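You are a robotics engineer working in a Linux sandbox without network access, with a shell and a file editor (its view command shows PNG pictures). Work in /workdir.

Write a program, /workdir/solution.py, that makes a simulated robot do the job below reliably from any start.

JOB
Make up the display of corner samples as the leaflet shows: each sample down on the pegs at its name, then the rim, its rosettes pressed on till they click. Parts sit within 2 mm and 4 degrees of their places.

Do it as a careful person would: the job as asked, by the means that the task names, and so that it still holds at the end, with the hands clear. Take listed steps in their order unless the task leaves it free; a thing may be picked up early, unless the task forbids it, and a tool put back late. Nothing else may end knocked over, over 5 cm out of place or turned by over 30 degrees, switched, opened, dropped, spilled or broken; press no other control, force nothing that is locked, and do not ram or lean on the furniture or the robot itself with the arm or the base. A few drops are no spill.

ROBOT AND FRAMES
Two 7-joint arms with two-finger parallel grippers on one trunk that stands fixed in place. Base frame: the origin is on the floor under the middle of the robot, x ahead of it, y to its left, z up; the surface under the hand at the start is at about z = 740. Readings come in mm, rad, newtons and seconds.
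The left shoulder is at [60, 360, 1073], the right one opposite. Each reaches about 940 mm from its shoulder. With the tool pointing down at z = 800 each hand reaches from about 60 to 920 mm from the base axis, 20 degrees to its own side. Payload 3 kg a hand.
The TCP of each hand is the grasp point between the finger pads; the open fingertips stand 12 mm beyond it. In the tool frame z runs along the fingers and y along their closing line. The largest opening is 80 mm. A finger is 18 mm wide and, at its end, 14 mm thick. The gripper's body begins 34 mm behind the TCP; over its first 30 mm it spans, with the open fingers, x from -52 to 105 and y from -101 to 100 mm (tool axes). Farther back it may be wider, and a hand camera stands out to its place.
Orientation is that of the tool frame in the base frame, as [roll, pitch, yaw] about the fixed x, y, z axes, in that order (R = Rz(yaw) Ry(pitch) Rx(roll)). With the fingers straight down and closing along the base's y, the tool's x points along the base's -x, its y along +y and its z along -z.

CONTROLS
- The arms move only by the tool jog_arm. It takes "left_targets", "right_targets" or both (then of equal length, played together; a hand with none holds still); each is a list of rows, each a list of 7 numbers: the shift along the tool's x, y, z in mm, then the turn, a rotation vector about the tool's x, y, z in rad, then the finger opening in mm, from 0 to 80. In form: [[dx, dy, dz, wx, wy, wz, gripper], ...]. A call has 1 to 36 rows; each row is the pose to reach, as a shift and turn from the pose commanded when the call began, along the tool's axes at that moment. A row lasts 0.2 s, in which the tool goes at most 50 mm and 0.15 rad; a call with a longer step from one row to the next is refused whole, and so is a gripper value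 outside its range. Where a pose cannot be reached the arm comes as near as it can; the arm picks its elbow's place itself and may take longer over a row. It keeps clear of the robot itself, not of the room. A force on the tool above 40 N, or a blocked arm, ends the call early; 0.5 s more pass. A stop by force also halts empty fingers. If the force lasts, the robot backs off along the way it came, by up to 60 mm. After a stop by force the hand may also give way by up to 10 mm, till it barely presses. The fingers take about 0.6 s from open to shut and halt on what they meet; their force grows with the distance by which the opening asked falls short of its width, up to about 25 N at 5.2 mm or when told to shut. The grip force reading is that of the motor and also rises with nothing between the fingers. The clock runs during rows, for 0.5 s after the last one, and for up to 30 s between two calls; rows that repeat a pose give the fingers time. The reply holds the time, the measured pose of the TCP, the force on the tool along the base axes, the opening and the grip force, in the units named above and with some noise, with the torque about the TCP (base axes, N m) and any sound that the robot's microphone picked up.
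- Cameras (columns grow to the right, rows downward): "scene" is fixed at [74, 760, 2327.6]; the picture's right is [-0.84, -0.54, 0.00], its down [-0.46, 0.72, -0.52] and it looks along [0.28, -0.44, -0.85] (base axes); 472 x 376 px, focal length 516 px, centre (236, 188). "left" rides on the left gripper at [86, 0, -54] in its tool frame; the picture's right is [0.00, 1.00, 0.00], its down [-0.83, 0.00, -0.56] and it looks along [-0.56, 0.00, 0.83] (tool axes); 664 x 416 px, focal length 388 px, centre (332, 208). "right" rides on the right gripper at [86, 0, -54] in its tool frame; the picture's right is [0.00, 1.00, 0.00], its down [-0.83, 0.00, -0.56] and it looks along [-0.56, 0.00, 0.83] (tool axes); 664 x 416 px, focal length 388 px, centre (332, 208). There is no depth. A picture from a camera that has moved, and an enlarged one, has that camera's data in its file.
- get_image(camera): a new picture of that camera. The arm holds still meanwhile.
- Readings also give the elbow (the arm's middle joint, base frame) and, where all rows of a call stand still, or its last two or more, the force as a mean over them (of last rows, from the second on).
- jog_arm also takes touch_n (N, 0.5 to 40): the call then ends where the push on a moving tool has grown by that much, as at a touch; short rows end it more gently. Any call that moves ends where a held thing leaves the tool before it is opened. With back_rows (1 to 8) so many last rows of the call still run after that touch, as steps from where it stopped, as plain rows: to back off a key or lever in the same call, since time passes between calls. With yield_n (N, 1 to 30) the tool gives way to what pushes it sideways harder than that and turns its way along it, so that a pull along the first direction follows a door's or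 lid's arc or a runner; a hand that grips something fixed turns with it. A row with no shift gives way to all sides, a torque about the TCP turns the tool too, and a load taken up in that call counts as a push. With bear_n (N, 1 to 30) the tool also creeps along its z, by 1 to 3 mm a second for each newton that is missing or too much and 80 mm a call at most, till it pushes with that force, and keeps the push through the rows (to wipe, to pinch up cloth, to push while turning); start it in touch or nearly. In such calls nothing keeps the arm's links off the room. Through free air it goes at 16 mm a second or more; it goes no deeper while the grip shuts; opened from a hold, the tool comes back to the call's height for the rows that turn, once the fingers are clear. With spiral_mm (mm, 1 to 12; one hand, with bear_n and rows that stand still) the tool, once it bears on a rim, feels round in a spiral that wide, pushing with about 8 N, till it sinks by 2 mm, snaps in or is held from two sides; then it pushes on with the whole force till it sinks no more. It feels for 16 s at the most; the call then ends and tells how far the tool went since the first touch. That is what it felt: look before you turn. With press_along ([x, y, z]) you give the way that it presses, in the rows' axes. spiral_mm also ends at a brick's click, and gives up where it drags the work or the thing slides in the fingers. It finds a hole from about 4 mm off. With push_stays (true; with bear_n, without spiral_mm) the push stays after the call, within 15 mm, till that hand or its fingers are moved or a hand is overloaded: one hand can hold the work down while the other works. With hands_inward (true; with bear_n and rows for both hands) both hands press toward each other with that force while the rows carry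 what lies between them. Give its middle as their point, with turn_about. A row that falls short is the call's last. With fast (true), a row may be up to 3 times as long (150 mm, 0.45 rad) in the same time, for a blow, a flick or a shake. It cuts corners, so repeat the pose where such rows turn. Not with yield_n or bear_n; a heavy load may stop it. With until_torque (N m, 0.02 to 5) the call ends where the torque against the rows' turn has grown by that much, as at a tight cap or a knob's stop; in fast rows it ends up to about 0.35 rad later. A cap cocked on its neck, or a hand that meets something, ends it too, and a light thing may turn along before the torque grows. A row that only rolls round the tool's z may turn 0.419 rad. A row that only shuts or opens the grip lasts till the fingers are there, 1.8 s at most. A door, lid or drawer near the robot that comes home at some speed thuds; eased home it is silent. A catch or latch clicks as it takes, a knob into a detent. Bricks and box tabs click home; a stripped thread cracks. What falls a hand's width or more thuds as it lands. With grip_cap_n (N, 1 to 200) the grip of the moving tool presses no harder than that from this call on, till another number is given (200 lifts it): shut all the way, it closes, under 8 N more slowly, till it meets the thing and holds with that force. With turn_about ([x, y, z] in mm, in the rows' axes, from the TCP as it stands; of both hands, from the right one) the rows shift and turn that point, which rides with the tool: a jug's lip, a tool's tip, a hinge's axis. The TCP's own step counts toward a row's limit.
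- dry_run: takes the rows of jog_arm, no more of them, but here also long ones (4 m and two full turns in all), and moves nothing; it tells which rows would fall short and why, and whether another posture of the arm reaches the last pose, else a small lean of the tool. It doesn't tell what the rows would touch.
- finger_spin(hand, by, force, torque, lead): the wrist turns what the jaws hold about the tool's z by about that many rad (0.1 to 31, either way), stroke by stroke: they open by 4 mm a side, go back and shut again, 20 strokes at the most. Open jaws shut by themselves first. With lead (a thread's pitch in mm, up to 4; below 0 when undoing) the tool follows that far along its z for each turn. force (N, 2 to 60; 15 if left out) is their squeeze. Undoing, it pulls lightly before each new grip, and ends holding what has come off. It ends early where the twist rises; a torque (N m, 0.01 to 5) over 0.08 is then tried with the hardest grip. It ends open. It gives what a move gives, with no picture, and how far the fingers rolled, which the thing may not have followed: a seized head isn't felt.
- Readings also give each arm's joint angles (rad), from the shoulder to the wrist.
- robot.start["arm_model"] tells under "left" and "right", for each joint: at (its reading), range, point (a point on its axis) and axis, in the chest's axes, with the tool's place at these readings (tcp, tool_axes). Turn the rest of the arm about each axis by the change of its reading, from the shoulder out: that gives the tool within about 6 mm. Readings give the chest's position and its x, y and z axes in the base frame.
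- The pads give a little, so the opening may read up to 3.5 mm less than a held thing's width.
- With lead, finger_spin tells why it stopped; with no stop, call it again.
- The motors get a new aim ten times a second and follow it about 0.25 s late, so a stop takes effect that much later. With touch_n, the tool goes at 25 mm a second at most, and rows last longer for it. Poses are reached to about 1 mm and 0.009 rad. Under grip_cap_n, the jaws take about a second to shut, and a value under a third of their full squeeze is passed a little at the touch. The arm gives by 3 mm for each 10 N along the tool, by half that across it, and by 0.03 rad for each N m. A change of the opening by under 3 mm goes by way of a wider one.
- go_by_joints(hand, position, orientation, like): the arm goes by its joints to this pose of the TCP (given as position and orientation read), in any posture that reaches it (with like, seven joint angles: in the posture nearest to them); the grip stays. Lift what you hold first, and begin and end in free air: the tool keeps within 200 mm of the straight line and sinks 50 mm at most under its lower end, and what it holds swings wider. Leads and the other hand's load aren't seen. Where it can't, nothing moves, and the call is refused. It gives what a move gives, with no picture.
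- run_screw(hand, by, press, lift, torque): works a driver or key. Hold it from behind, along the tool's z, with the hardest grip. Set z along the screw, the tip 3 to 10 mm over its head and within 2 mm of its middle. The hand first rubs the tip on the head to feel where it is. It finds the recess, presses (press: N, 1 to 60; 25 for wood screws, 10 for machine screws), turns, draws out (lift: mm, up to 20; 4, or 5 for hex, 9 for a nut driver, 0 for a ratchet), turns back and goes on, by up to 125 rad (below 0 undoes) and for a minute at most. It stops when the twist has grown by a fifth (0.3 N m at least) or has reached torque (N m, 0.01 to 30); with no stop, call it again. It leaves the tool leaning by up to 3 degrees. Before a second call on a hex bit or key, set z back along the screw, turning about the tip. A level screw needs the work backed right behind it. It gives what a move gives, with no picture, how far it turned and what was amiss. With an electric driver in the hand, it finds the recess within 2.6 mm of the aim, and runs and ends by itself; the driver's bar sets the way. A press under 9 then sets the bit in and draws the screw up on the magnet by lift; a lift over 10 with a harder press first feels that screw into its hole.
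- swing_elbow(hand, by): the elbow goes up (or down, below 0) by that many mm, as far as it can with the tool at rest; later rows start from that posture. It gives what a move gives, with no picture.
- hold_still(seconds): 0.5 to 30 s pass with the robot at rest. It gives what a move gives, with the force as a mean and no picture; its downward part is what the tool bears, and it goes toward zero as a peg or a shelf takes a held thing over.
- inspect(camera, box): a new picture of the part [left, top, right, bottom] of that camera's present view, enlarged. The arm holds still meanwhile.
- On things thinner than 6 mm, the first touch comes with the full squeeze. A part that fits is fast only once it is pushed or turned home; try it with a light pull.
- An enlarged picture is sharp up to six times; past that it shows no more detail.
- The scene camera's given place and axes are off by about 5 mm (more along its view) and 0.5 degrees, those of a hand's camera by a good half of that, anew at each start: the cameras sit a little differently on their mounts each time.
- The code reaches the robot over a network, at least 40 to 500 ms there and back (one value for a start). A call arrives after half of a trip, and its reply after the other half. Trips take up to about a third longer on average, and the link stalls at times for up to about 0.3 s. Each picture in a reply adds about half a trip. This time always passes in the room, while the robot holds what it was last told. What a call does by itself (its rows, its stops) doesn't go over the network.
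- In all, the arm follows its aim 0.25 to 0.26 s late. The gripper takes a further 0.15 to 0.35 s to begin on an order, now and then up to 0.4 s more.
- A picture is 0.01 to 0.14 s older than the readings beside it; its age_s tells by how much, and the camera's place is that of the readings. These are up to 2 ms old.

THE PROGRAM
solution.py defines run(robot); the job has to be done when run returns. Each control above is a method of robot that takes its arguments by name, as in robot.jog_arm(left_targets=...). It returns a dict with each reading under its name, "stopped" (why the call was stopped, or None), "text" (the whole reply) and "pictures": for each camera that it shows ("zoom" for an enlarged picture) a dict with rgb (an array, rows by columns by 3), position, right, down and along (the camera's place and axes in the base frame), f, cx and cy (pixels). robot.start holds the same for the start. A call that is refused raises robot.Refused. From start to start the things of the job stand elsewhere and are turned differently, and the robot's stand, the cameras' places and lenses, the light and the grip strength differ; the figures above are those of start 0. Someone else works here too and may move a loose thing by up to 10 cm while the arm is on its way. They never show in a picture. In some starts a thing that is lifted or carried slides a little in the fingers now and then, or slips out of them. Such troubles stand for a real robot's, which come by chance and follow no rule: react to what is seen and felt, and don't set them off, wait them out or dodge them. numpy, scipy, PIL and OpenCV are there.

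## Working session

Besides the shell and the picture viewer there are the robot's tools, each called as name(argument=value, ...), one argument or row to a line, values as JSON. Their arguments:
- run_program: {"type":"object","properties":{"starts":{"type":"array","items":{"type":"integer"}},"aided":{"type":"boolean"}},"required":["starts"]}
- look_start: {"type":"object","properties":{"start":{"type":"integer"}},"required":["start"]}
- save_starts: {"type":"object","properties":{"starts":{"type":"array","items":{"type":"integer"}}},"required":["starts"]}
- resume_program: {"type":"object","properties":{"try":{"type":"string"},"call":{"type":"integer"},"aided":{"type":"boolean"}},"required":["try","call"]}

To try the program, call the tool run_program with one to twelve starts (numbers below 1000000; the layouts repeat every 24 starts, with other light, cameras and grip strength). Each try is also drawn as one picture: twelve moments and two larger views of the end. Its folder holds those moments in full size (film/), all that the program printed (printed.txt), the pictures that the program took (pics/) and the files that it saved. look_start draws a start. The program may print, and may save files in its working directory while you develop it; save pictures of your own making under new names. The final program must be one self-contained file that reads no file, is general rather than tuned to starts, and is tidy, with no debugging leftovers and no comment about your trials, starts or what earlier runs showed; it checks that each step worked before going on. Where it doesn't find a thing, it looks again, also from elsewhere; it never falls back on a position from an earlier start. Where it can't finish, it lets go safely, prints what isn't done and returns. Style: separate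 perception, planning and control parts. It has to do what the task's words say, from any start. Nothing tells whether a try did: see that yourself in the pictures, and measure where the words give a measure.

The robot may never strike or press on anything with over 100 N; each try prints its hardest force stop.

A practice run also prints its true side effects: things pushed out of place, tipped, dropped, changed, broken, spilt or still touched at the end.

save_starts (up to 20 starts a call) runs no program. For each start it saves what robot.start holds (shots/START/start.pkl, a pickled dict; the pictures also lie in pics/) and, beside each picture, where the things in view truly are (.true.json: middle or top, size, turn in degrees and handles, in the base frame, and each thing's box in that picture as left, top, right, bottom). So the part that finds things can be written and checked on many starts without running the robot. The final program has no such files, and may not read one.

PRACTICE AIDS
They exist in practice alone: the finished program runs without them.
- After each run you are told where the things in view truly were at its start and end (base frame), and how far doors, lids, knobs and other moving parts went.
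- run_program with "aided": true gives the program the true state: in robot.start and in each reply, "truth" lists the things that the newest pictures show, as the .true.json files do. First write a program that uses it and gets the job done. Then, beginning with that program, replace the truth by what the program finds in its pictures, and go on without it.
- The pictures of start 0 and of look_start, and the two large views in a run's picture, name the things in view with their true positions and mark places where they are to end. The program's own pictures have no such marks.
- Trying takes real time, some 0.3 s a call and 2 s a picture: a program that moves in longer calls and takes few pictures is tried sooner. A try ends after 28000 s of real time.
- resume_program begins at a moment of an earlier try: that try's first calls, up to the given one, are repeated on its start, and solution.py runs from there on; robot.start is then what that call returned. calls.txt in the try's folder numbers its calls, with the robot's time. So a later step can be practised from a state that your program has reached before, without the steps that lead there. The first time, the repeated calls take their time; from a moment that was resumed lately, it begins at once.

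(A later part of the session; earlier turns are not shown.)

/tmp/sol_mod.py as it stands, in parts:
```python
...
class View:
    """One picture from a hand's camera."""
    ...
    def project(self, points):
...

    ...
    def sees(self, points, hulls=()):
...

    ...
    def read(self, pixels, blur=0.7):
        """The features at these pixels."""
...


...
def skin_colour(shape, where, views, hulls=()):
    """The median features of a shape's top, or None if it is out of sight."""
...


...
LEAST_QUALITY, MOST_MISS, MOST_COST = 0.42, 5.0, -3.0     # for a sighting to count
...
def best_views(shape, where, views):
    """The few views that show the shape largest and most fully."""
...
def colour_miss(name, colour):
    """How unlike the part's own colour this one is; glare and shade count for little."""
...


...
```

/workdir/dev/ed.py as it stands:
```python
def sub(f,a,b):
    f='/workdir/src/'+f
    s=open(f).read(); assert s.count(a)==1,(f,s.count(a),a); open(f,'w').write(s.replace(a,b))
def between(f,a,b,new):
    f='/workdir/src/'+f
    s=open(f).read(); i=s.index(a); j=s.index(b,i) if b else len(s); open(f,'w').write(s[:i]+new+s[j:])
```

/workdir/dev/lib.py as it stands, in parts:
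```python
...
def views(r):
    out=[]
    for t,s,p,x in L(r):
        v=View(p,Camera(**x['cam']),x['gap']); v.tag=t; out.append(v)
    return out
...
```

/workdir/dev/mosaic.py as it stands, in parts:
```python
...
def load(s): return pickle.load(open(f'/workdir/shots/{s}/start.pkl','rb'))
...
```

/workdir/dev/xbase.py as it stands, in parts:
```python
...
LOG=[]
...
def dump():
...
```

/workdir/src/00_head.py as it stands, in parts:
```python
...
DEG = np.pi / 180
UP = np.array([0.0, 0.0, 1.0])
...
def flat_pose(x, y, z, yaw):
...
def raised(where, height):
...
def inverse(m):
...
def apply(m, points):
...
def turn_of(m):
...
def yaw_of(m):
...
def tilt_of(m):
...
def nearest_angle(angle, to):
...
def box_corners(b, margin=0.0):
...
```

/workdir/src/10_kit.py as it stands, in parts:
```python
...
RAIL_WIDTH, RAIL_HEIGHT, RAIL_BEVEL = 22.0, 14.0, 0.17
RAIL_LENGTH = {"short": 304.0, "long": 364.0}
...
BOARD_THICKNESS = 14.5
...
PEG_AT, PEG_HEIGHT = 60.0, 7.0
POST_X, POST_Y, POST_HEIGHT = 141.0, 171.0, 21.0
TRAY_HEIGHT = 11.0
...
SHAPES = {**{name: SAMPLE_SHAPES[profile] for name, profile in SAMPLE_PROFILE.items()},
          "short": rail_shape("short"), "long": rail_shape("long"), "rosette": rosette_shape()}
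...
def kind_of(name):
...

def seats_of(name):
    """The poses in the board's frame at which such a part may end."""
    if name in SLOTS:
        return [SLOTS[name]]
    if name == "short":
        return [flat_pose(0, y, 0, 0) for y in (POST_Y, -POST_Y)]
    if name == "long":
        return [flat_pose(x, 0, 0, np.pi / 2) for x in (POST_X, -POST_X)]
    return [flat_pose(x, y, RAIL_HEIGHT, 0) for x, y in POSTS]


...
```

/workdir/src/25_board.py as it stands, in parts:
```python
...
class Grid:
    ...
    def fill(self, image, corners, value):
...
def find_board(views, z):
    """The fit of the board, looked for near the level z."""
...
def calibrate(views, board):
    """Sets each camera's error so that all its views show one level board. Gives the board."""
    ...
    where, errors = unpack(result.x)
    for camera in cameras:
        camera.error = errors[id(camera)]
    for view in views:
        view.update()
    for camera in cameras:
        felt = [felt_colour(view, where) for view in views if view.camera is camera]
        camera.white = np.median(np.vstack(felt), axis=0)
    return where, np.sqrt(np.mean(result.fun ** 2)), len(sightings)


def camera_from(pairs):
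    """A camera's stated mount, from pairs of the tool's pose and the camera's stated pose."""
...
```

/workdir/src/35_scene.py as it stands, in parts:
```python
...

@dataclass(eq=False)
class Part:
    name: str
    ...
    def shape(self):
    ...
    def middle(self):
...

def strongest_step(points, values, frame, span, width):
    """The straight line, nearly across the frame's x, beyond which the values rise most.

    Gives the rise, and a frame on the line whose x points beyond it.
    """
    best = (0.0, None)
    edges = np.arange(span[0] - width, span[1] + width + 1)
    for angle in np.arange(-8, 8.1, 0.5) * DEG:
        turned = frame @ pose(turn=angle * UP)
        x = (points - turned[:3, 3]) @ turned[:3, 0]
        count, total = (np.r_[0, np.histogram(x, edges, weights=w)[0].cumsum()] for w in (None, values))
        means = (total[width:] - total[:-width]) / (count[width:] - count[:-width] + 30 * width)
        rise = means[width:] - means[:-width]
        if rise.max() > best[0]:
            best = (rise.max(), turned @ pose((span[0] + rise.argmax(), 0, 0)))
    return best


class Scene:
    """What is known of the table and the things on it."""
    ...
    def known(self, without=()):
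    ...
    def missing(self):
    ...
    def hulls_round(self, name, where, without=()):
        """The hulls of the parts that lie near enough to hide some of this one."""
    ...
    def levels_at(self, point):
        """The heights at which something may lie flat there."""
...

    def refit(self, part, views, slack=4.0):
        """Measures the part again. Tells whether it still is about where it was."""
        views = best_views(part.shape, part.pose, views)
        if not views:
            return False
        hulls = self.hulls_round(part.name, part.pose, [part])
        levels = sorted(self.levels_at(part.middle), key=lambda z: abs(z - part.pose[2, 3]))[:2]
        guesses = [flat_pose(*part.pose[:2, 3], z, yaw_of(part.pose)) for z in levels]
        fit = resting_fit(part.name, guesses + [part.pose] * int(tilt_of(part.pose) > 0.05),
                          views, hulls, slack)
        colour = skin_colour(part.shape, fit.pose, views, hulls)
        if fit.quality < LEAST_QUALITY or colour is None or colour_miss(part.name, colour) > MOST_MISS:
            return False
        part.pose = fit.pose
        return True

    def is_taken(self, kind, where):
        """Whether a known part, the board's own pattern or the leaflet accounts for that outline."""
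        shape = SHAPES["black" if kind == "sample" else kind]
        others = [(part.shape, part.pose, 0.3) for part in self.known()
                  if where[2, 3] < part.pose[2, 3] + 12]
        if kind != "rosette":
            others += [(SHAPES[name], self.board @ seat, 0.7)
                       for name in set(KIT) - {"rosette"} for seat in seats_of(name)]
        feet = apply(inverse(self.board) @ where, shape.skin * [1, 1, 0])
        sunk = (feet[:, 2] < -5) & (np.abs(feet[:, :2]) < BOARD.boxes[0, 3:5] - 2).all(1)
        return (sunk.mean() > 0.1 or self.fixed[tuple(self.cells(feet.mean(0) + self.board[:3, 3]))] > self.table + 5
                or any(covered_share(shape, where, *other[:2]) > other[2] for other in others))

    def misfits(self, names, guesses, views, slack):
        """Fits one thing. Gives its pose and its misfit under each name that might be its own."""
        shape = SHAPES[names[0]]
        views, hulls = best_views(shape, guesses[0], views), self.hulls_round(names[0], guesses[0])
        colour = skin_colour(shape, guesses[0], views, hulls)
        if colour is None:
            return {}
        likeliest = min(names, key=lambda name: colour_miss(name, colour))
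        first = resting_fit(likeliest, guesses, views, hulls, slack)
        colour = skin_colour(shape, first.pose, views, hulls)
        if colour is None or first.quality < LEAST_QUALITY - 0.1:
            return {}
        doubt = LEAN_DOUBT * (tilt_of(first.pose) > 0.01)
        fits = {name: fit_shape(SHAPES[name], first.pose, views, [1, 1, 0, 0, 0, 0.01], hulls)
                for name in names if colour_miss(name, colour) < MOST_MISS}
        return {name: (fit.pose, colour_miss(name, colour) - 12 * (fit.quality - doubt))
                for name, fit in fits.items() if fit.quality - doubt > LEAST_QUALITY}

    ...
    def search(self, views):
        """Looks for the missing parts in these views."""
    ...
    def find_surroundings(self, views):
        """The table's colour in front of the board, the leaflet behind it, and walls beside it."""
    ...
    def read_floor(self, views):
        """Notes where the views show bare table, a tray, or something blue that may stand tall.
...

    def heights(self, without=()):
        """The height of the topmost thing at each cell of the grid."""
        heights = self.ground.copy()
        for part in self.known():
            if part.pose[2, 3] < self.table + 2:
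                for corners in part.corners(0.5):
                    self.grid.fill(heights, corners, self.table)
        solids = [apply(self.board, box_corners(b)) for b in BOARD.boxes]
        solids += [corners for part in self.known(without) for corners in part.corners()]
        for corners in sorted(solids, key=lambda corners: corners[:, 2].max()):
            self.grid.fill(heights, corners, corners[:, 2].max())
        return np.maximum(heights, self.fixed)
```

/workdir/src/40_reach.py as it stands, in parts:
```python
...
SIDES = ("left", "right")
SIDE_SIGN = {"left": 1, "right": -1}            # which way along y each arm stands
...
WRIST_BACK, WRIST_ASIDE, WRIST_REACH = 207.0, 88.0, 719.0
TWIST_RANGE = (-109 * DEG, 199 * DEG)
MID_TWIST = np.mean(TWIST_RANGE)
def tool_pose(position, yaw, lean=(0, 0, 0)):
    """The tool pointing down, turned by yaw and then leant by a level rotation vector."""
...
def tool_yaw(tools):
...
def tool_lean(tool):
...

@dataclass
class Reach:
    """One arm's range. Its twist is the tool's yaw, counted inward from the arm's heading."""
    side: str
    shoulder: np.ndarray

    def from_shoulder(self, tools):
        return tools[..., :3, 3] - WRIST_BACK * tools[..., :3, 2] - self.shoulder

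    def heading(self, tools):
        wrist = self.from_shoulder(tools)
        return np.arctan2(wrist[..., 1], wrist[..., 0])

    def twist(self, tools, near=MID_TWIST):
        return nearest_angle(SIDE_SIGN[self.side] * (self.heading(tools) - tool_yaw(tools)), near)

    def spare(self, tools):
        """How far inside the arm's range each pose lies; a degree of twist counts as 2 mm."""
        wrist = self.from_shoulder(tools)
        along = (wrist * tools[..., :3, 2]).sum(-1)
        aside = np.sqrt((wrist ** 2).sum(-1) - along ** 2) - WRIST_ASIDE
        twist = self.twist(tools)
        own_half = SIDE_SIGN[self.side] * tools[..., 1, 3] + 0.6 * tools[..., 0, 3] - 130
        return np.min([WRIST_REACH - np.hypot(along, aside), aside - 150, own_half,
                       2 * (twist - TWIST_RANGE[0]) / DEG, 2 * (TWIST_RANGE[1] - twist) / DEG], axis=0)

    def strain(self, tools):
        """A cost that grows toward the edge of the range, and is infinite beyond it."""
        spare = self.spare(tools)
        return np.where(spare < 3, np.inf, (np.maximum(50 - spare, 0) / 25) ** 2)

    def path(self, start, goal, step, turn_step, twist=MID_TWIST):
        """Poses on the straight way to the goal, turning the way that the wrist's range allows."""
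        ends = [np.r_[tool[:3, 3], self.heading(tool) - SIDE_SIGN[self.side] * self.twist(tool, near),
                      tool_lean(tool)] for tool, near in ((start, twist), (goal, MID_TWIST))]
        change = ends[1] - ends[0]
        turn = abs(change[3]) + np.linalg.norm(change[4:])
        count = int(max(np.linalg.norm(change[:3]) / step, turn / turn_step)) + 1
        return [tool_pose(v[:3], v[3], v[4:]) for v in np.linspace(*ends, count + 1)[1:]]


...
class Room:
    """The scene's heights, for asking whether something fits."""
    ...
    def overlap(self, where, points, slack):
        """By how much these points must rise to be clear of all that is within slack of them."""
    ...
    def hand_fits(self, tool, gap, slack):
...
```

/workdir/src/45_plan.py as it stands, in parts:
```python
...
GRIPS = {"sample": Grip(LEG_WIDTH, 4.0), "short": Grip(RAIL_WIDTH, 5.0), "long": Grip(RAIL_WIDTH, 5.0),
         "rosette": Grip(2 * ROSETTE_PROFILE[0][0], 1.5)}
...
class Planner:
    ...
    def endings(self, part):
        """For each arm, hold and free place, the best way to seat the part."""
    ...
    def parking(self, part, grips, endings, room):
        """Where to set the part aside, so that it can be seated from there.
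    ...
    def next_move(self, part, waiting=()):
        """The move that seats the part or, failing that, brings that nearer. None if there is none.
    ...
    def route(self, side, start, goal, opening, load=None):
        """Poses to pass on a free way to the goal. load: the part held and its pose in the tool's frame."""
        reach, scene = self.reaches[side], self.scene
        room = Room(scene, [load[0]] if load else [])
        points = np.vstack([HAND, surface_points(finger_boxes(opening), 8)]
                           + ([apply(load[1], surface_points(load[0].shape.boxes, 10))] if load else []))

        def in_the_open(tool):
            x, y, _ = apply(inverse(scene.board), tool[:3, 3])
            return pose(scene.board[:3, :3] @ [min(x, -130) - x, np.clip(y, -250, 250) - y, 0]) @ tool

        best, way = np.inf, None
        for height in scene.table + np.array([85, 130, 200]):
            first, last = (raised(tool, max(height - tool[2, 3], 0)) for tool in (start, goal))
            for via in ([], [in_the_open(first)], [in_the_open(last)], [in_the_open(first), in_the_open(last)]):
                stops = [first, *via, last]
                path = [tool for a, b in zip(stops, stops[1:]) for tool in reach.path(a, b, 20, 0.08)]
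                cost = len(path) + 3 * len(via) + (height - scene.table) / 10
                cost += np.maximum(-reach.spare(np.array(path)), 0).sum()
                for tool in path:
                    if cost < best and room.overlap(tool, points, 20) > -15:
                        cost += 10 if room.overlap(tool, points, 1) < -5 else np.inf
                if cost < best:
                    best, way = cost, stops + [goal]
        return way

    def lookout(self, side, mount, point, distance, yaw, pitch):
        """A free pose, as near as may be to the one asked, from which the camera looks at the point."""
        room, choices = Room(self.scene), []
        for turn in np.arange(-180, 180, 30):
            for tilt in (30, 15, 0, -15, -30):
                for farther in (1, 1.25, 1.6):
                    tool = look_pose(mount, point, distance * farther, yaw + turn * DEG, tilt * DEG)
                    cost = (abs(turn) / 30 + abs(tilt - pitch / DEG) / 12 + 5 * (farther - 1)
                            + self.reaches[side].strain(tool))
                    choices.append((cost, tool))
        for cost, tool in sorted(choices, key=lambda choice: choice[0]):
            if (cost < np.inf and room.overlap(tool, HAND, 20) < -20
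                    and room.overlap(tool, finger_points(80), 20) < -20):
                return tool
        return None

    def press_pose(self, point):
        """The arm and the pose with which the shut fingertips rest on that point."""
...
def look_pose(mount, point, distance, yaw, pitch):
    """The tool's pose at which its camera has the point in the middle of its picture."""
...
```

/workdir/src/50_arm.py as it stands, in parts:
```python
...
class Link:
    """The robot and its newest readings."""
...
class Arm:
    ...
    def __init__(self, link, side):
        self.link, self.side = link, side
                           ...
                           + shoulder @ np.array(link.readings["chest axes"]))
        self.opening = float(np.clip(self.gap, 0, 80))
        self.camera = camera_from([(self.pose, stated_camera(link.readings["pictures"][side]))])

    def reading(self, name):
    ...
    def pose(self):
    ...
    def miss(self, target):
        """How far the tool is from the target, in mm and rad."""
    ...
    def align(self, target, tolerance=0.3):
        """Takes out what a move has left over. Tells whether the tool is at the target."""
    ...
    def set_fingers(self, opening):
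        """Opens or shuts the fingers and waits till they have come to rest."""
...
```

```bash
cd /workdir/dev; python3 - <<'E'
from ed import *
between('40_reach.py','@dataclass\nclass Reach','    def strain','''@dataclass
class Reach:
    """One arm's range. Its twist is the tool's turn about its own axis, counted inward."""
    side: str
    shoulder: np.ndarray

    def wrist(self, tools):
        """The way from the shoulder to the wrist, and how far the arm must stretch for it."""
        wrist = tools[..., :3, 3] - WRIST_BACK * tools[..., :3, 2] - self.shoulder
        along = (wrist * tools[..., :3, 2]).sum(-1)
        return wrist, np.hypot(along, np.sqrt((wrist ** 2).sum(-1) - along ** 2) - WRIST_ASIDE)

    def twist(self, tools, near=MID_TWIST):
        wrist, stretch = self.wrist(tools)
        forearm = wrist - np.multiply.outer(np.sqrt(np.maximum(WRIST_REACH ** 2 - stretch ** 2, 0)), UP) / 2
        x, y = ((forearm * tools[..., :3, k]).sum(-1) for k in (0, 1))
        return nearest_angle(SIDE_SIGN[self.side] * np.arctan2(y, -x), near)

    def yaw(self, tool, near):
        """The tool's yaw with as many whole turns as the wrist has there."""
        x, y, _ = self.wrist(tool)[0]
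        return nearest_angle(tool_yaw(tool), np.arctan2(y, x) - SIDE_SIGN[self.side] * self.twist(tool, near))

    def spare(self, tools):
        """How far inside the arm's range each pose lies; a degree of twist counts as 2 mm."""
        (wrist, stretch), twist = self.wrist(tools), self.twist(tools)
        own_half = SIDE_SIGN[self.side] * tools[..., 1, 3] + 0.6 * tools[..., 0, 3] - 130
        return np.min([WRIST_REACH - stretch, np.linalg.norm(wrist[..., :2], axis=-1) - 240, own_half,
                       2 * (twist - TWIST_RANGE[0]) / DEG, 2 * (TWIST_RANGE[1] - twist) / DEG], axis=0)

''')
between('40_reach.py','        ends = [np.r_[tool','        change =','''        ends = [np.r_[tool[:3, 3], self.yaw(tool, near), tool_lean(tool)]
                for tool, near in ((start, twist), (goal, MID_TWIST))]
''')
between('45_plan.py','        best, way = np.inf, None','    def lookout','''        best, legs = np.inf, None
        for height in scene.table + np.array([85, 130, 200]):
            first, last = (raised(tool, max(height - tool[2, 3], 0)) for tool in (start, goal))
            for via in ([], [in_the_open(first)], [in_the_open(last)], [in_the_open(first), in_the_open(last)]):
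                stops = [first, *via, last]
                paths = [reach.path(a, b, 20, 0.08) for a, b in zip(stops, stops[1:])]
                whole = np.vstack(paths)
                cost = len(whole) + 3 * len(via) + (height - scene.table) / 10
                cost += np.maximum(-reach.spare(whole), 0).sum()
                tight = [False] * len(paths)
                for k, path in enumerate(paths):
                    for tool in path:
                        if cost < best and room.overlap(tool, points, 20) > -15:
                            tight[k] = True
                            cost += 10 if room.overlap(tool, points, 1) < -5 else np.inf
                if cost < best:
                    best, legs = cost, list(zip(stops + [goal], [True, *tight, True]))
        return legs

''')
sub('45_plan.py','''"""Poses to pass on a free way to the goal. load: the part held and its pose in the tool's frame."""''','''"""A free way to the goal: for each leg its end, and whether it passes close to something.

        load: the part held, and its pose in the tool's frame.
        """''')
between('35_scene.py','    def refit','    def is_taken','''    def check(self, part, where, views):
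        """The fit of the part close round that pose. None where the views show no such part there."""
        hulls = self.hulls_round(part.name, where, [part])
        turn = 0 if part.name == "rosette" else 2.5 / part.shape.points[:, 0].max()
        fit = fit_shape(part.shape, where, views, [3, 3, 0, 0, 0, turn], hulls)
        colour = skin_colour(part.shape, fit.pose, views, hulls)
        there = fit.quality > LEAST_QUALITY - 0.1 and colour is not None
        return fit if there and colour_miss(part.name, colour) < MOST_MISS else None

    def refit(self, part, views, slack):
        """Measures a loose part again. Tells whether it is still there, and is what it was taken for."""
        levels = sorted(self.levels_at(part.middle), key=lambda z: abs(z - part.pose[2, 3]))[:3]
        guesses = [part.pose] * int(tilt_of(part.pose) > 0.02)
        guesses += [flat_pose(*part.pose[:2, 3], z, yaw_of(part.pose)) for z in levels]
        alike = {other.name: other for other in self.parts
                 if other.place is None and kind_of(other.name) == kind_of(part.name)}
        misfits = self.misfits(sorted(alike), guesses, views, slack, [part])
        if not misfits:
            return False
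        name = min(misfits, key=lambda name: misfits[name][1] - 1.5 * (name == part.name))
        if name == part.name:
            part.pose = misfits[name][0]
        elif misfits[name][1] < MOST_COST:
            part.pose, alike[name].pose = alike[name].pose, misfits[name][0]
        return name == part.name

    def update(self, views):
        """Forgets the loose parts that these views show to be gone, and looks for all missing ones."""
        for part in self.known():
            points = apply(part.pose, part.shape.skin)
            showing = [view for view in best_views(part.shape, part.pose, views)
                       if view.sees(points).mean() > 0.7 and np.linalg.norm(view.eye - part.middle) < 450]
            if part.place is None and showing and not self.check(part, part.pose, showing):
                part.pose = None
        self.search(views)
        self.read_floor(views)

''')
sub('35_scene.py','def misfits(self, names, guesses, views, slack):','def misfits(self, names, guesses, views, slack, without=()):')
sub('35_scene.py','self.hulls_round(names[0], guesses[0])','self.hulls_round(names[0], guesses[0], without)')
sub('50_arm.py','''        self.opening = float(np.clip(self.gap, 0, 80))
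''','''        self.opening = float(np.clip(self.gap, 0, 80))
        self.load = None      # the part held, and its pose in the tool's frame
''')
E
cat > ../src/60_job.py <<'E'
# ======================================================================================
# Control: the job
# ======================================================================================

TABLE_Z = 740.0
HOVER = 30.0              # how far above a grip or a seat the hand stops for a last look
# Where each camera looks, in the board's frame with y toward its own side:
# (x, y, distance, yaw, pitch), angles in degrees.
CALIBRATION_LOOKS = ((0, 110, 430, 0, 15), (-15, 45, 210, 45, 0), (-15, 45, 250, -90, 22), (-50, 45, 190, -150, 0))
SURVEY_LOOKS = ((-255, 150, 400, 0, 20), (-15, 380, 400, 0, 20), (195, 330, 330, 0, 0))
SEARCH_SPOTS = ((-260, 110), (-260, 400), (-60, 420), (90, 420), (230, 350), (60, 110), (-90, 110))


class Setback(Exception):
    """A step went wrong. The job can go on after a new look, near the point if one is given."""

    def __init__(self, what, point=None):
        super().__init__(what)
        self.point = point


class Job:
    def __init__(self, robot):
        self.link = Link(robot)
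        self.arms = {side: Arm(self.link, side) for side in SIDES}
        self.active = None        # the arm that is not at rest
        self.scene = self.planner = None

    # ---- moving about

    def rest(self, arm):
        home = tool_pose((400, 400 * SIDE_SIGN[arm.side], 1080), 0)
        if self.planner:
            self.travel(arm, home)
        else:
            arm.move(home)
        self.active = None

    def use(self, side):
        """Gives that arm, with the other one out of its way."""
        if self.active not in (None, side):
            self.rest(self.arms[self.active])
        self.active = side
        return self.arms[side]

    def check_load(self, arm):
        if arm.load and arm.gap < GRIPS[kind_of(arm.load[0].name)].width - 5:
            part, where = arm.load[0], arm.pose @ arm.load[1]
            part.pose = arm.load = None
            raise Setback(f"{title(part)} slipped out of the fingers", apply(where, part.shape.middle))

    def go(self, arm, target, step, rest=1):
        """A plain move, on which nothing may be met or lost."""
        reply = arm.move(target, step=step, rest=rest)
        self.check_load(arm)
        if reply["stopped"]:
            raise Setback(f"the {arm.side} arm was stopped: {reply['stopped']}", arm.pose[:3, 3])

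    def travel(self, arm, goal, opening=None):
        """Goes to the goal by a free route and comes to rest there."""
        legs = self.planner.route(arm.side, arm.pose, goal, max(arm.gap, opening or 0), arm.load)
        if legs is None:
            raise Setback(f"the {arm.side} arm finds no free way")
        for k, (end, tight) in enumerate(legs):
            if k == len(legs) - 1:
                arm.opening = arm.opening if opening is None else float(opening)
                self.go(arm, end, 9, rest=4)
            elif arm.miss(end)[0] > 2 or arm.miss(end)[1] > 0.02:
                self.go(arm, end, 9 if tight else 25 if arm.load else 40)

    def settle(self, arm, target):
        """Brings the tool exactly to a pose that is close by."""
        there = arm.align(target)
        self.check_load(arm)
        if not there:
            self.planner.failed.append(raised(target, -HOVER))
            raise Setback(f"the {arm.side} arm can't take up its pose")

    # ---- looking

    def look_at(self, point, distance, yaw=0.0, side=None):
        """A view of the point, by the given arm if it can, else by either. None if neither can."""
        nearest = sorted(SIDES, key=lambda s: (s != side, abs(self.arms[s].reach.shoulder[1] - point[1])))
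        for side in nearest:
            tool = self.planner.lookout(side, self.arms[side].camera.mount, point, distance, yaw, 15 * DEG)
            if tool is not None:
                self.travel(self.use(side), tool, opening=80)
                return self.arms[side].look()
        return None

    def study(self, part, where, side, yaw):
        """Close views of a part that is thought to lie at that pose."""
        points = [part.shape.middle]
        if part.name in RAIL_LENGTH:
            points = [(sign * (RAIL_LENGTH[part.name] / 2 - 40), 0, RAIL_HEIGHT) for sign in (1, -1)]
        points = sorted(apply(where, points), key=lambda p: np.linalg.norm(p - self.arms[side].pose[:3, 3]))
        return list(filter(None, (self.look_at(point, 200, yaw, side) for point in points)))

    def glance(self, arm, board, x, y, distance, yaw, pitch):
        """A view from high up, for use before the scene is known."""
        sign = SIDE_SIGN[arm.side]
        arm.move(look_pose(arm.camera.mount, apply(board, (x, sign * y, 0)), distance,
                           yaw_of(board) + sign * yaw * DEG, pitch * DEG), rest=6)
        return arm.look()

    def locate_board(self):
        arm = self.use("right")
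        for x, y in ((660, 110), (660, 300), (520, 50), (760, 0)):
            view = self.glance(arm, pose(TABLE_Z * UP), x, y, 430, 0, 15)
            fit = find_board([view], TABLE_Z + BOARD_THICKNESS)
            if fit.quality > 0.45 and fit.seen > 1000:
                return fit.pose
        raise Setback("the display board is not to be seen")

    def survey(self):
        """Calibrates the cameras on the board, and finds everything on the table."""
        self.rest(self.arms["left"])
        board, close, wide = self.locate_board(), [], []
        for side in reversed(SIDES):
            arm, pairs = self.use(side), []
            for look in CALIBRATION_LOOKS:
                close.append(self.glance(arm, board, *look))
                self.link.call("hold_still", seconds=0.5)
                pairs.append((arm.pose, close[-1].stated))
            stated = camera_from(pairs)
            arm.camera.mount, arm.camera.shift = stated.mount, stated.shift
            wide += [close[-len(pairs)]] + [self.glance(arm, board, *look) for look in SURVEY_LOOKS]
        self.rest(arm)
        for view in close:
            view.update()
        self.scene = Scene(calibrate(close, board))
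        for view in wide:
            view.update()
        self.scene.find_surroundings(wide)
        self.scene.update(wide)
        self.planner = Planner(self.scene, {side: arm.reach for side, arm in self.arms.items()})

    def find_missing(self, near=None):
        """Looks round the point and then, while a part is missing, over the table from several sides."""
        scene = self.scene
        if near is not None:
            point = np.r_[near[:2], scene.table]
            scene.update(list(filter(None, (self.look_at(point, 310, yaw * DEG) for yaw in (-40, 40)))))
        for yaw in (-50, 50, 0):
            for side in sorted(SIDES, key=lambda side: -self.missing_toward(side)):
                if scene.missing():
                    sign = SIDE_SIGN[side]
                    points = apply(scene.board, [(x, sign * y, 0) for x, y in SEARCH_SPOTS])
                    scene.update(list(filter(None, (self.look_at(p, 300, sign * yaw * DEG, side) for p in points))))

    def missing_toward(self, side):
        """How many fewer parts are known on that side of the board than on the other."""
        return -sum(np.sign(part.middle[1] - self.scene.board[1, 3]) for part in self.scene.known()) * SIDE_SIGN[side]

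    # ---- taking a part up

    def plan(self, part):
        move = self.planner.next_move(part)
        if move is None:
            raise Setback(f"there is no way to take {title(part)}", part.middle)
        return move

    def measure(self, part, views, slack):
        point = part.middle
        if not self.scene.refit(part, views, slack):
            raise Setback(f"{title(part)} is not where it was", point)
        self.scene.read_floor(views)

    def approach(self, wanted):
        """Brings a hand over the next part to be moved, measuring it on the way. Gives the move."""
        studied, views = None, []
        for _ in range(8):
            move = self.plan(wanted)
            part, pick = move.part, move.pick
            if part is not studied:
                aside = 0 if part.name in RAIL_LENGTH else 50 * DEG
                studied, views = part, self.study(part, part.pose, pick.side, tool_yaw(pick.tool) + aside)
                self.measure(part, views, 7.0)
                continue
            arm, before = self.use(pick.side), part.pose
            self.travel(arm, raised(pick.tool, HOVER), pick.opening)
            views.append(arm.look())
            if not self.scene.check(part, part.pose, views[-1:]) and tilt_of(part.pose) < 0.02:
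                self.measure(part, views[-1:], 10.0)
            self.measure(part, views, 3.0)
            change = part.pose @ inverse(before)
            if np.linalg.norm(apply(change, pick.tool[:3, 3]) - pick.tool[:3, 3]) < 2 \
                    and np.linalg.norm(turn_of(change)) < 3 * DEG:
                pick.tool, pick.stance = change @ pick.tool, change @ pick.stance
                return move
        raise Setback(f"the place of {title(part)} stays unclear", part.middle)

    def take(self, arm, move):
        part, pick = move.part, move.pick
        self.settle(arm, raised(pick.tool, HOVER - 5))
        arm.move(pick.tool, step=5, rest=2, touch_n=5)
        if arm.miss(pick.tool)[0] > 2.5:
            self.planner.failed.append(pick.tool)
            raise Setback(f"the fingers met something beside {title(part)}", part.middle)
        arm.set_fingers(0)
        if not -5 < arm.gap - GRIPS[kind_of(part.name)].width < 7:
            self.planner.failed.append(pick.tool)
            arm.set_fingers(pick.opening)
            raise Setback(f"the fingers missed {title(part)}", part.middle)
        where = inverse(arm.pose) @ pick.stance
        arm.load = (part, centred_between_pads(where, pick.hold))
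        self.go(arm, raised(arm.pose, 45), 7)

    def fit_in_hand(self, arm, hold):
        """Measures how the part sits between the pads. Tells whether it was seen well."""
        part, where = arm.load
        view = arm.look()
        if part.name == "rosette":
            column, row = view.project(apply(view.tool @ where, part.shape.middle))
            left, top = np.clip((column - 110, row - 69), 0, view.size - (220, 138)).astype(int).tolist()
            view = arm.look([left, top, left + 220, top + 138])
        guess = view.tool @ where
        frame = guess @ hold.spot @ pose(10 * UP)
        fits = [fit_shape(part.shape, guess, [view], spread, frame=frame) for spread in PLAY_IN_HAND[kind_of(part.name)]]
        fit = fits[0] if fits[0].quality > fits[1].quality - 0.08 else fits[1]
        if fit.quality < LEAST_QUALITY:
            return False
        arm.load = (part, inverse(view.tool) @ fit.pose)
        return True

    # ---- putting it down

    def let_go(self, arm, where):
        """Opens the fingers as far as there is room, and lifts them clear of the part."""
        part, gap = arm.load[0], round(arm.gap)
        room = Room(self.scene, [part])
        opening = next((gap + play for play in (14, 9) if room.hand_fits(raised(arm.pose, 2), gap + play, 1)), gap + 5)
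        part.pose, arm.load = where, None
        arm.set_fingers(opening)
        self.go(arm, raised(arm.pose, HOVER), 6)

    def set_aside(self, arm, hold, target):
        part = arm.load[0]
        self.travel(arm, raised(target @ inverse(arm.load[1]), HOVER))
        self.fit_in_hand(arm, hold)
        tool = target @ inverse(arm.load[1])
        if arm.reach.spare(tool) < 3 or not Room(self.scene, [part]).hand_fits(raised(tool, 2), round(arm.gap), 1):
            tool = raised(arm.pose, -HOVER)
        self.go(arm, raised(tool, HOVER - 5), 9)
        arm.move(raised(tool, -5), step=4, touch_n=4)
        self.check_load(arm)
        where = arm.pose @ arm.load[1]
        if arm.pose[2, 3] - tool[2, 3] > 9:
            self.scene.mark_taken(part.shape, where)
            raise Setback(f"something lies where {title(part)} was to be set aside")
        self.let_go(arm, flat_pose(*where[:2, 3], self.scene.table, yaw_of(where)))

    def lower(self, arm, move):
        """Lowers the held part onto its pegs or posts. Gives how far above its seat it stops."""
        part = move.part
        self.travel(arm, raised(move.target @ inverse(arm.load[1]), HOVER))
        if not self.fit_in_hand(arm, move.pick.hold):
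            raise Setback(f"{title(part)} sits askew in the fingers")
        tool = move.target @ inverse(arm.load[1])
        if np.linalg.norm(turn_of(inverse(tool) @ move.target @ move.pick.hold.tool)) > 8 * DEG:
            raise Setback(f"{title(part)} has turned in the fingers")
        seat = self.scene.board[2, 3] + seats_of(part.name)[move.place][2, 3]
        early = move.target[2, 3] - seat
        self.settle(arm, raised(tool, PIN_HEIGHT[kind_of(part.name)] + 4 - early))
        arm.move(raised(tool, 0 if early > 2 else -2), step=3, rest=2, touch_n=5)
        self.check_load(arm)
        return arm.pose[2, 3] - tool[2, 3] + early, tool

    def snap_on(self, arm, tool):
        """Presses the held rosette onto its post. Tells whether it clicked."""
        reply = arm.move(raised(tool, -7), step=1, touch_n=24)
        self.check_load(arm)
        return "snap" in reply.get("heard", "")

    def seat(self, arm, move):
        part = move.part
        for _ in range(3):
            height, tool = self.lower(arm, move)
            down = self.snap_on(arm, tool) if part.name == "rosette" else height < ON_ITS_PINS[kind_of(part.name)]
            if down:
                break
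            self.go(arm, raised(arm.pose, 20), 6)
        else:
            raise Setback(f"{title(part)} does not go onto its place")
        self.let_go(arm, self.scene.board @ seats_of(part.name)[move.place])
        self.secure(part, move.place, arm.side)

    def press(self, point, force):
        """Presses on the point with the shut fingertips. Gives what was heard."""
        found = self.planner.press_pose(point)
        if found is None:
            return ""
        arm, tool = self.use(found[0]), found[1]
        self.travel(arm, raised(tool, 20), opening=0)
        arm.set_fingers(0)
        self.settle(arm, raised(tool, 16))
        reply = arm.move(raised(tool, -1 - 0.35 * force), step=1.5, touch_n=force)
        self.go(arm, raised(arm.pose, HOVER), 6)
        return reply.get("heard", "")

    def sits(self, part, seat, side):
        """Looks whether the part is down in that seat. Also gives the views."""
        views = self.study(part, seat, side, tool_yaw(self.arms[side].pose))
        fit = views and self.scene.check(part, seat, views)
        corners = np.vstack([box_corners(b) for b in part.shape.boxes])
        off = fit and np.linalg.norm(apply(fit.pose, corners) - apply(seat, corners), axis=1).max()
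        return bool(fit) and fit.quality > LEAST_QUALITY and off < 1.8, views

    def secure(self, part, place, side):
        """Makes sure that the part is down in its place, and presses it down if it hangs on the way."""
        seat = self.scene.board @ seats_of(part.name)[place]
        for attempt in range(3):
            part.pose, part.place = seat, None
            down, views = self.sits(part, seat, side)
            if down:
                part.place = place
                return
            self.measure(part, views, 7.0)
            if attempt == 2 or np.linalg.norm((part.middle - apply(seat, part.shape.middle))[:2]) > 5:
                break
            part.pose = seat
            for point in apply(seat, press_points(part.name)):
                self.press(point, 25 if part.name == "rosette" else 10)
        raise Setback(f"{title(part)} does not sit in its place")

    # ---- the whole job

    def recover(self, setback):
        """Empties the hands, and brings the picture of the scene up to date."""
        for arm in self.arms.values():
            if arm.side == self.active and arm.pose[2, 3] < self.scene.table + 70:
                self.go(arm, raised(arm.pose, self.scene.table + 75 - arm.pose[2, 3]), 6)
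            self.check_load(arm)
            if arm.load:
                part, where = arm.load
                part.pose = arm.pose @ where
                room = Room(self.scene, [part])
                found = self.planner.parking(part, [(arm.side, inverse(where), 0)], self.planner.endings(part), room)
                if found is None:
                    raise Setback(f"there is no room to put {title(part)} down")
                self.set_aside(arm, self.hold, found[1])
            elif arm.opening < 20:
                arm.set_fingers(40)
        if setback.point is not None:
            self.find_missing(setback.point)

    def install(self, part):
        """Seats the part, first setting aside what is in the way."""
        setback, setbacks = None, 0
        for _ in range(24):
            try:
                if setback:
                    self.recover(setback)
                    setback = None
                if part.pose is None:
                    self.find_missing()
                if part.pose is None:
                    break
                move = self.approach(part)
                arm, self.hold = self.arms[move.pick.side], move.pick.hold
                self.take(arm, move)
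                if move.place is None:
                    self.set_aside(arm, move.pick.hold, move.target)
                else:
                    self.seat(arm, move)
                if part.place is not None:
                    return
            except Setback as trouble:
                print(f"Setback: {trouble}.")
                trouble.point = trouble.point if trouble.point is not None or not setback else setback.point
                setback, setbacks = trouble, setbacks + 1
                if setbacks > 8:
                    break
        raise Setback(f"{title(part)} could not be {'found' if part.pose is None else 'seated'}")

    def work(self):
        self.survey()
        self.find_missing()
        for part in self.scene.parts:
            self.install(part)

    def finish(self):
        """Lets go safely and takes the hands away."""
        if self.planner is None:
            return
        try:
            self.recover(Setback("the end"))
            if self.active:
                self.rest(self.arms[self.active])
        except Setback as trouble:
            print(f"Setback: {trouble}.")


def run(robot):
    job = Job(robot)
    try:
        job.work()
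    except (Setback, robot.Refused) as trouble:
        print(f"Stopped: {trouble}.")
    job.finish()
    undone = [title(part) for part in job.scene.parts if part.place is None] if job.scene else ["all of it"]
    print("Not done: " + ", ".join(undone) + "." if undone else "The display is made up.")
E
python3 - <<'E'
from ed import *
sub('10_kit.py','def seats_of','''def press_points(name):
    """Where to press such a part down."""
    if name in RAIL_LENGTH:
        return [(sign * (RAIL_LENGTH[name] / 2 - 42), 0, RAIL_HEIGHT) for sign in (1, -1)]
    top = 2 * SHAPES[name].boxes[0, 5]
    return [(0, 0, top)] if name == "rosette" else [(45, 9, top), (9, 45, top)]


def seats_of''')
sub('35_scene.py','def strongest_step','''def title(part):
    return {"sample": f"the {part.name} sample", "rosette": "a rosette"}.get(kind_of(part.name), f"a {part.name} rail")


def strongest_step''')
sub('35_scene.py','    def heights','''    def mark_taken(self, shape, where):
        """Notes that something unknown lies under that shape."""
        for b in shape.boxes:
            for layer, base in ((self.floor, 0), (self.ground, self.table)):
                self.grid.fill(layer, apply(where, box_corners(b)), base + TRAY_HEIGHT)

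    def heights''')
sub('25_board.py','return where, np.sqrt(np.mean(result.fun ** 2)), len(sightings)','return where')
sub('60_job.py','class Setback','''# How far a part may have moved between the pads, in the gripped spot's frame: as a rule, and at worst.
PLAY_IN_HAND = {"sample": ([2, 1, 2, 0.005, 0.05, 0.02], [10, 1, 7, 0.1, 0.35, 0.04]),
                "short": ([0, 1, 3, 0.005, 0.04, 0.01], [0, 2, 6, 0.3, 0.2, 0.02]),
                "long": ([0, 1, 3, 0.005, 0.04, 0.01], [0, 2, 6, 0.3, 0.2, 0.02]),
                "rosette": ([2, 1, 0, 0, 0, 0], [5, 1, 4, 0, 0.3, 0])}
# How far above its seat a part first meets its pegs or posts, and from where on it may be let go.
PIN_HEIGHT = {"sample": PEG_HEIGHT, "short": POST_HEIGHT, "long": POST_HEIGHT, "rosette": POST_HEIGHT - RAIL_HEIGHT}
ON_ITS_PINS = {"sample": 3.0, "short": 19.5, "long": 13.0}


class Setback''')
sub('45_plan.py','@dataclass(eq=False)\nclass Pick','''def centred_between_pads(where, hold):
    """A part's pose in the tool's frame, once the pads have turned and pushed it to lie between them."""
    spot = where @ hold.spot @ pose(7 * UP)
    wanted = np.sign(spot[1, 1]) * np.array([0, 1, 0])
    turn = pose(turn=np.cross(spot[:3, 1], wanted))
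    return pose(spot[:3, 3] * [1, 0, 1]) @ turn @ pose(-spot[:3, 3]) @ where


@dataclass(eq=False)
class Pick''')
E
cat > dbg.py <<'E'


# ---- development logging (not part of the solution)
import pickle,time,traceback
np.set_printoptions(precision=1,suppress=True,linewidth=200)
_F=open('trace.txt','w'); LOG=[]; _N=[0]; JOB=[]
def tr(*a): print(f'[{_N[0]}]',*a,file=_F,flush=True)
_call=Link.call
def call(self,control,**k):
    r=_call(self,control,**k); _N[0]+=1
    x={a:b for a,b in r.items() if not a.startswith(('left_','right_','chest','time','truth','pictures','text','stopped','stops so','left joints','right joints'))}
    if (r.get('stopped') and 'as much as was asked' not in r['stopped']) or (x and control=='jog_arm' and not all('stopped' in a for a in x)): tr('   !!',r.get('time_s'),r.get('stopped'),x)
    return r
Link.call=call
_look=Arm.look
def look(self,zoom=None):
    v=_look(self,zoom); v.n=len(LOG)
    LOG.append((f'{_N[0]}',self.side,dict(jpg=cv2.imencode('.png',v.rgb.astype(np.uint8))[1],position=v.stated[:3,3],right=v.stated[:3,0],down=v.stated[:3,1],along=v.stated[:3,2],f=v.f,cx=v.centre[0],cy=v.centre[1]),dict(gap=v.gap,cam=self.camera.__dict__))); return v
Arm.look=look
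def ps(m): return 'None' if m is None else f'{m[:3,3]} y{yaw_of(m)/DEG:.1f} t{tilt_of(m)/DEG:.1f}'
def delta(a,b,shape):
    return f'{apply(b,shape.middle)-apply(a,shape.middle)} r{turn_of(inverse(a)@b)/DEG}'
def wrap(cls,name,after,before=None):
    f=getattr(cls,name)
    def g(self,*a,**k):
        b=before(self,*a,**k) if before else None
        r=f(self,*a,**k); after(self,r,b,*a,**k); return r
    setattr(cls,name,g)
def state(job): return dict(board=job.scene.board,parts=[(p.name,p.pose,p.place) for p in job.scene.parts],cams={s:a.camera.__dict__ for s,a in job.arms.items()},floor=cv2.imencode('.png',np.uint16(np.minimum(job.scene.floor,2000)))[1],leaflet=getattr(job.scene,'leaflet',None),walls=job.scene.walls,colour=job.scene.table_colour)
STATES={}
def snap(job): STATES[_N[0]]=state(job)
wrap(Job,'survey',lambda s,r,b:(tr('board',ps(s.scene.board),'leaf',ps(inverse(s.scene.board)@s.scene.leaflet),'walls',[round(w[1,3]-s.scene.board[1,3]) for _,w in s.scene.walls],'missing',[p.name for p in s.scene.missing()],[(p.name,p.middle,round(tilt_of(p.pose)/DEG)) for p in s.scene.known() if p.name=='rosette' or tilt_of(p.pose)>.01]),snap(s)),lambda s:JOB.append(s))
wrap(Job,'find_missing',lambda s,r,b,*a:(b or a) and tr('find_missing',a,b,'->',[(p.name,ps(p.pose)) for p in s.scene.parts if p.name in b or p.pose is None],'pic',len(LOG)),lambda s,*a:[p.name for p in s.scene.missing()])
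wrap(Scene,'refit',lambda s,r,b,p,v,sl:tr('  refit',p.name,r,delta(b,p.pose,p.shape) if r else '',f'q{Q[0]:.2f}','pics',[w.n for w in v]),lambda s,p,v,sl:p.pose)
Q=[0]; _rf=resting_fit
def resting_fit(*a):
    f=_rf(*a); Q[0]=f.quality; return f
wrap(Job,'take',lambda s,r,b,arm,m:tr('  took gap',arm.gap,'twist',round(arm.reach.twist(arm.pose)/DEG),'q7',round(-arm.reading('joint angles')[6]/DEG),'elbow',arm.reading('elbow').round()),lambda s,arm,m:tr('MOVE',m.part.name,arm.side,ps(m.part.pose),'spot',m.pick.hold.spot[:2,3],'lean',round(np.linalg.norm(tool_lean(m.pick.tool))/DEG),'open',m.pick.opening,f'c{m.pick.cost:.1f} spare{arm.reach.spare(m.pick.tool):.0f}','->',m.place,ps(m.target),'t',s.link.readings['time_s']))
_fs=fit_shape; FQ=[]
def fit_shape(*a,**k):
    f=_fs(*a,**k); FQ.append(round(float(f.quality),2)); del FQ[:-2]; return f
wrap(Job,'fit_in_hand',lambda s,r,b,arm,h:tr('  inhand',r,'d',apply(inverse(b@h.spot)@arm.load[1]@h.spot,(0,0,10))-(0,0,10),'r',(turn_of(inverse(b@h.spot)@arm.load[1]@h.spot)/DEG).round(2).tolist(),FQ,'pic',len(LOG)-1),lambda s,arm,h:arm.load[1])
wrap(Job,'lower',lambda s,r,b,arm,m:tr('  lowered',round(r[0],1),'F',arm.reading('contact_force'),'T',arm.reading('ft_torque').tolist(),'xy',(arm.pose-r[1])[:2,3]))
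wrap(Job,'snap_on',lambda s,r,b,arm,t:tr('  snap',r,(arm.pose-t)[:3,3],'F',arm.reading('contact_force')))
_chk=Scene.check; CH=[None]
def check(self,part,where,views):
    f=_chk(self,part,where,views); CH[0]=(f and (delta(where,f.pose,part.shape),round(float(f.quality),2)),FQ[-1],[v.n for v in views]); return f
Scene.check=check
wrap(Job,'sits',lambda s,r,b,p,*a:tr('  sits',p.name,r[0],CH[0]))
wrap(Job,'press',lambda s,r,b,p,f:tr('  press',p,r))
wrap(Job,'install',lambda s,r,b,p:snap(s))
wrap(Job,'recover',lambda *a:0,lambda s,t:(tr('RECOVER',t),snap(s)))
_run=run
def run(robot):
    t0=time.time()
    try: _run(robot)
    except Exception: traceback.print_exc(file=_F); raise
    finally:
        tr('END real',round(time.time()-t0)); pickle.dump(LOG,open('log.pkl','wb')); pickle.dump(STATES,open('states.pkl','wb'))
E
cat > only_survey.py <<'E'
def work(self):
    self.survey(); self.find_missing(); snap(self)
Job.work=work
E
python3 - <<'E'
s=open('lib.py').read()
s=s.replace("""        v=View(p,Camera""","""        if 'jpg' in p: p['rgb']=cv2.imdecode(p['jpg'],1)
        v=View(p,Camera""").replace("v.tag=t;","v.tag=t; v.n=len(out);")
open('lib.py','w').write(s)
E
cd ..; dev/mk.sh dev/dbg.py
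```

```text
(no output)
```

run_program(
  starts=[0],
)

```text
start 0: the program ran to its end; ended at 606 s after 296 calls; force stops 0; side effects: none; picture: runs/018_start0/film.png
truly, at the start (base frame, mm): gold corner sample middle [566.0, 212.0, 761.0], turned 137.0 degrees; black corner sample middle [679.0, -346.0, 760.0], turned 135.0 degrees; red corner sample middle [702.0, 216.0, 761.0], turned 137.0 degrees; white corner sample middle [770.0, -346.0, 761.0], turned 135.0 degrees; green corner sample middle [543.0, -346.0, 760.0], turned 135.0 degrees; brown corner sample middle [656.0, 215.0, 761.0], turned 137.0 degrees; blue corner sample middle [634.0, -346.0, 761.0], turned 135.0 degrees; silver corner sample middle [520.0, 210.0, 761.0], turned 137.0 degrees; orange corner sample middle [588.0, -346.0, 760.0], turned 135.0 degrees; purple corner sample middle [747.0, 218.0, 761.0], turned 137.0 degrees; beige corner sample middle [725.0, -346.0, 760.0], turned 135.0 degrees; pink corner sample middle [611.0, 213.0, 761.0], turned 137.0 degrees; short rim rail middle [654.0, 310.0, 758.0], turned 2.0 degrees; long rim rail middle [680.0, -441.0, 758.0], turned 0.0 degrees; short rim rail middle [653.0, 358.0, 758.0], turned 2.0 degrees; long rim rail middle [680.0, -489.0, 758.0], turned 0.0 degrees
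truly, at the end (base frame, mm): gold corner sample middle [720.0, 23.0, 764.0], turned -135.0 degrees; black corner sample middle [720.0, -22.0, 763.0], turned -135.0 degrees; red corner sample middle [702.0, 216.0, 761.0], turned 137.0 degrees; white corner sample middle [770.0, -346.0, 761.0], turned 135.0 degrees; green corner sample middle [411.0, -217.0, 749.0], turned 90.0 degrees; brown corner sample middle [656.0, 215.0, 761.0], turned 137.0 degrees; blue corner sample middle [328.0, -22.0, 750.0], turned 136.0 degrees; silver corner sample middle [404.0, 114.0, 750.0], turned 135.0 degrees; orange corner sample middle [410.0, -82.0, 749.0], turned 90.0 degrees; purple corner sample middle [747.0, 218.0, 761.0], turned 137.0 degrees; beige corner sample middle [725.0, -346.0, 760.0], turned 135.0 degrees; pink corner sample middle [410.0, 264.0, 750.0], turned 90.0 degrees; short rim rail middle [471.0, 414.0, 747.0], turned 30.0 degrees; long rim rail middle [680.0, -441.0, 758.0], turned 0.0 degrees; short rim rail middle [653.0, 358.0, 758.0], turned 2.0 degrees; long rim rail middle [680.0, -489.0, 758.0], turned 0.0 degrees
Setback: there is no way to take the red sample.
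Setback: there is no way to take the red sample.
Setback: there is no way to take the red sample.
Setback: there is no way to take the red sample.
Setback: there is no way to take the red sample.
Setback: there is no way to take the red sample.
Setback: there is no way to take the red sample.
Setback: there is no way to take the red sample.
Setback: there is no way to take the red sample.
Stopped: the red sample could not be seated.
Not done: the red sample, the white sample, the green sample, the walnut sample, the blue sample, the silver sample, the orange sample, the plum sample, the pine sample, the pink sample, a short rail, a short rail, a long rail, a long rail, a rosette, a rosette, a rosette, a rosette.
```

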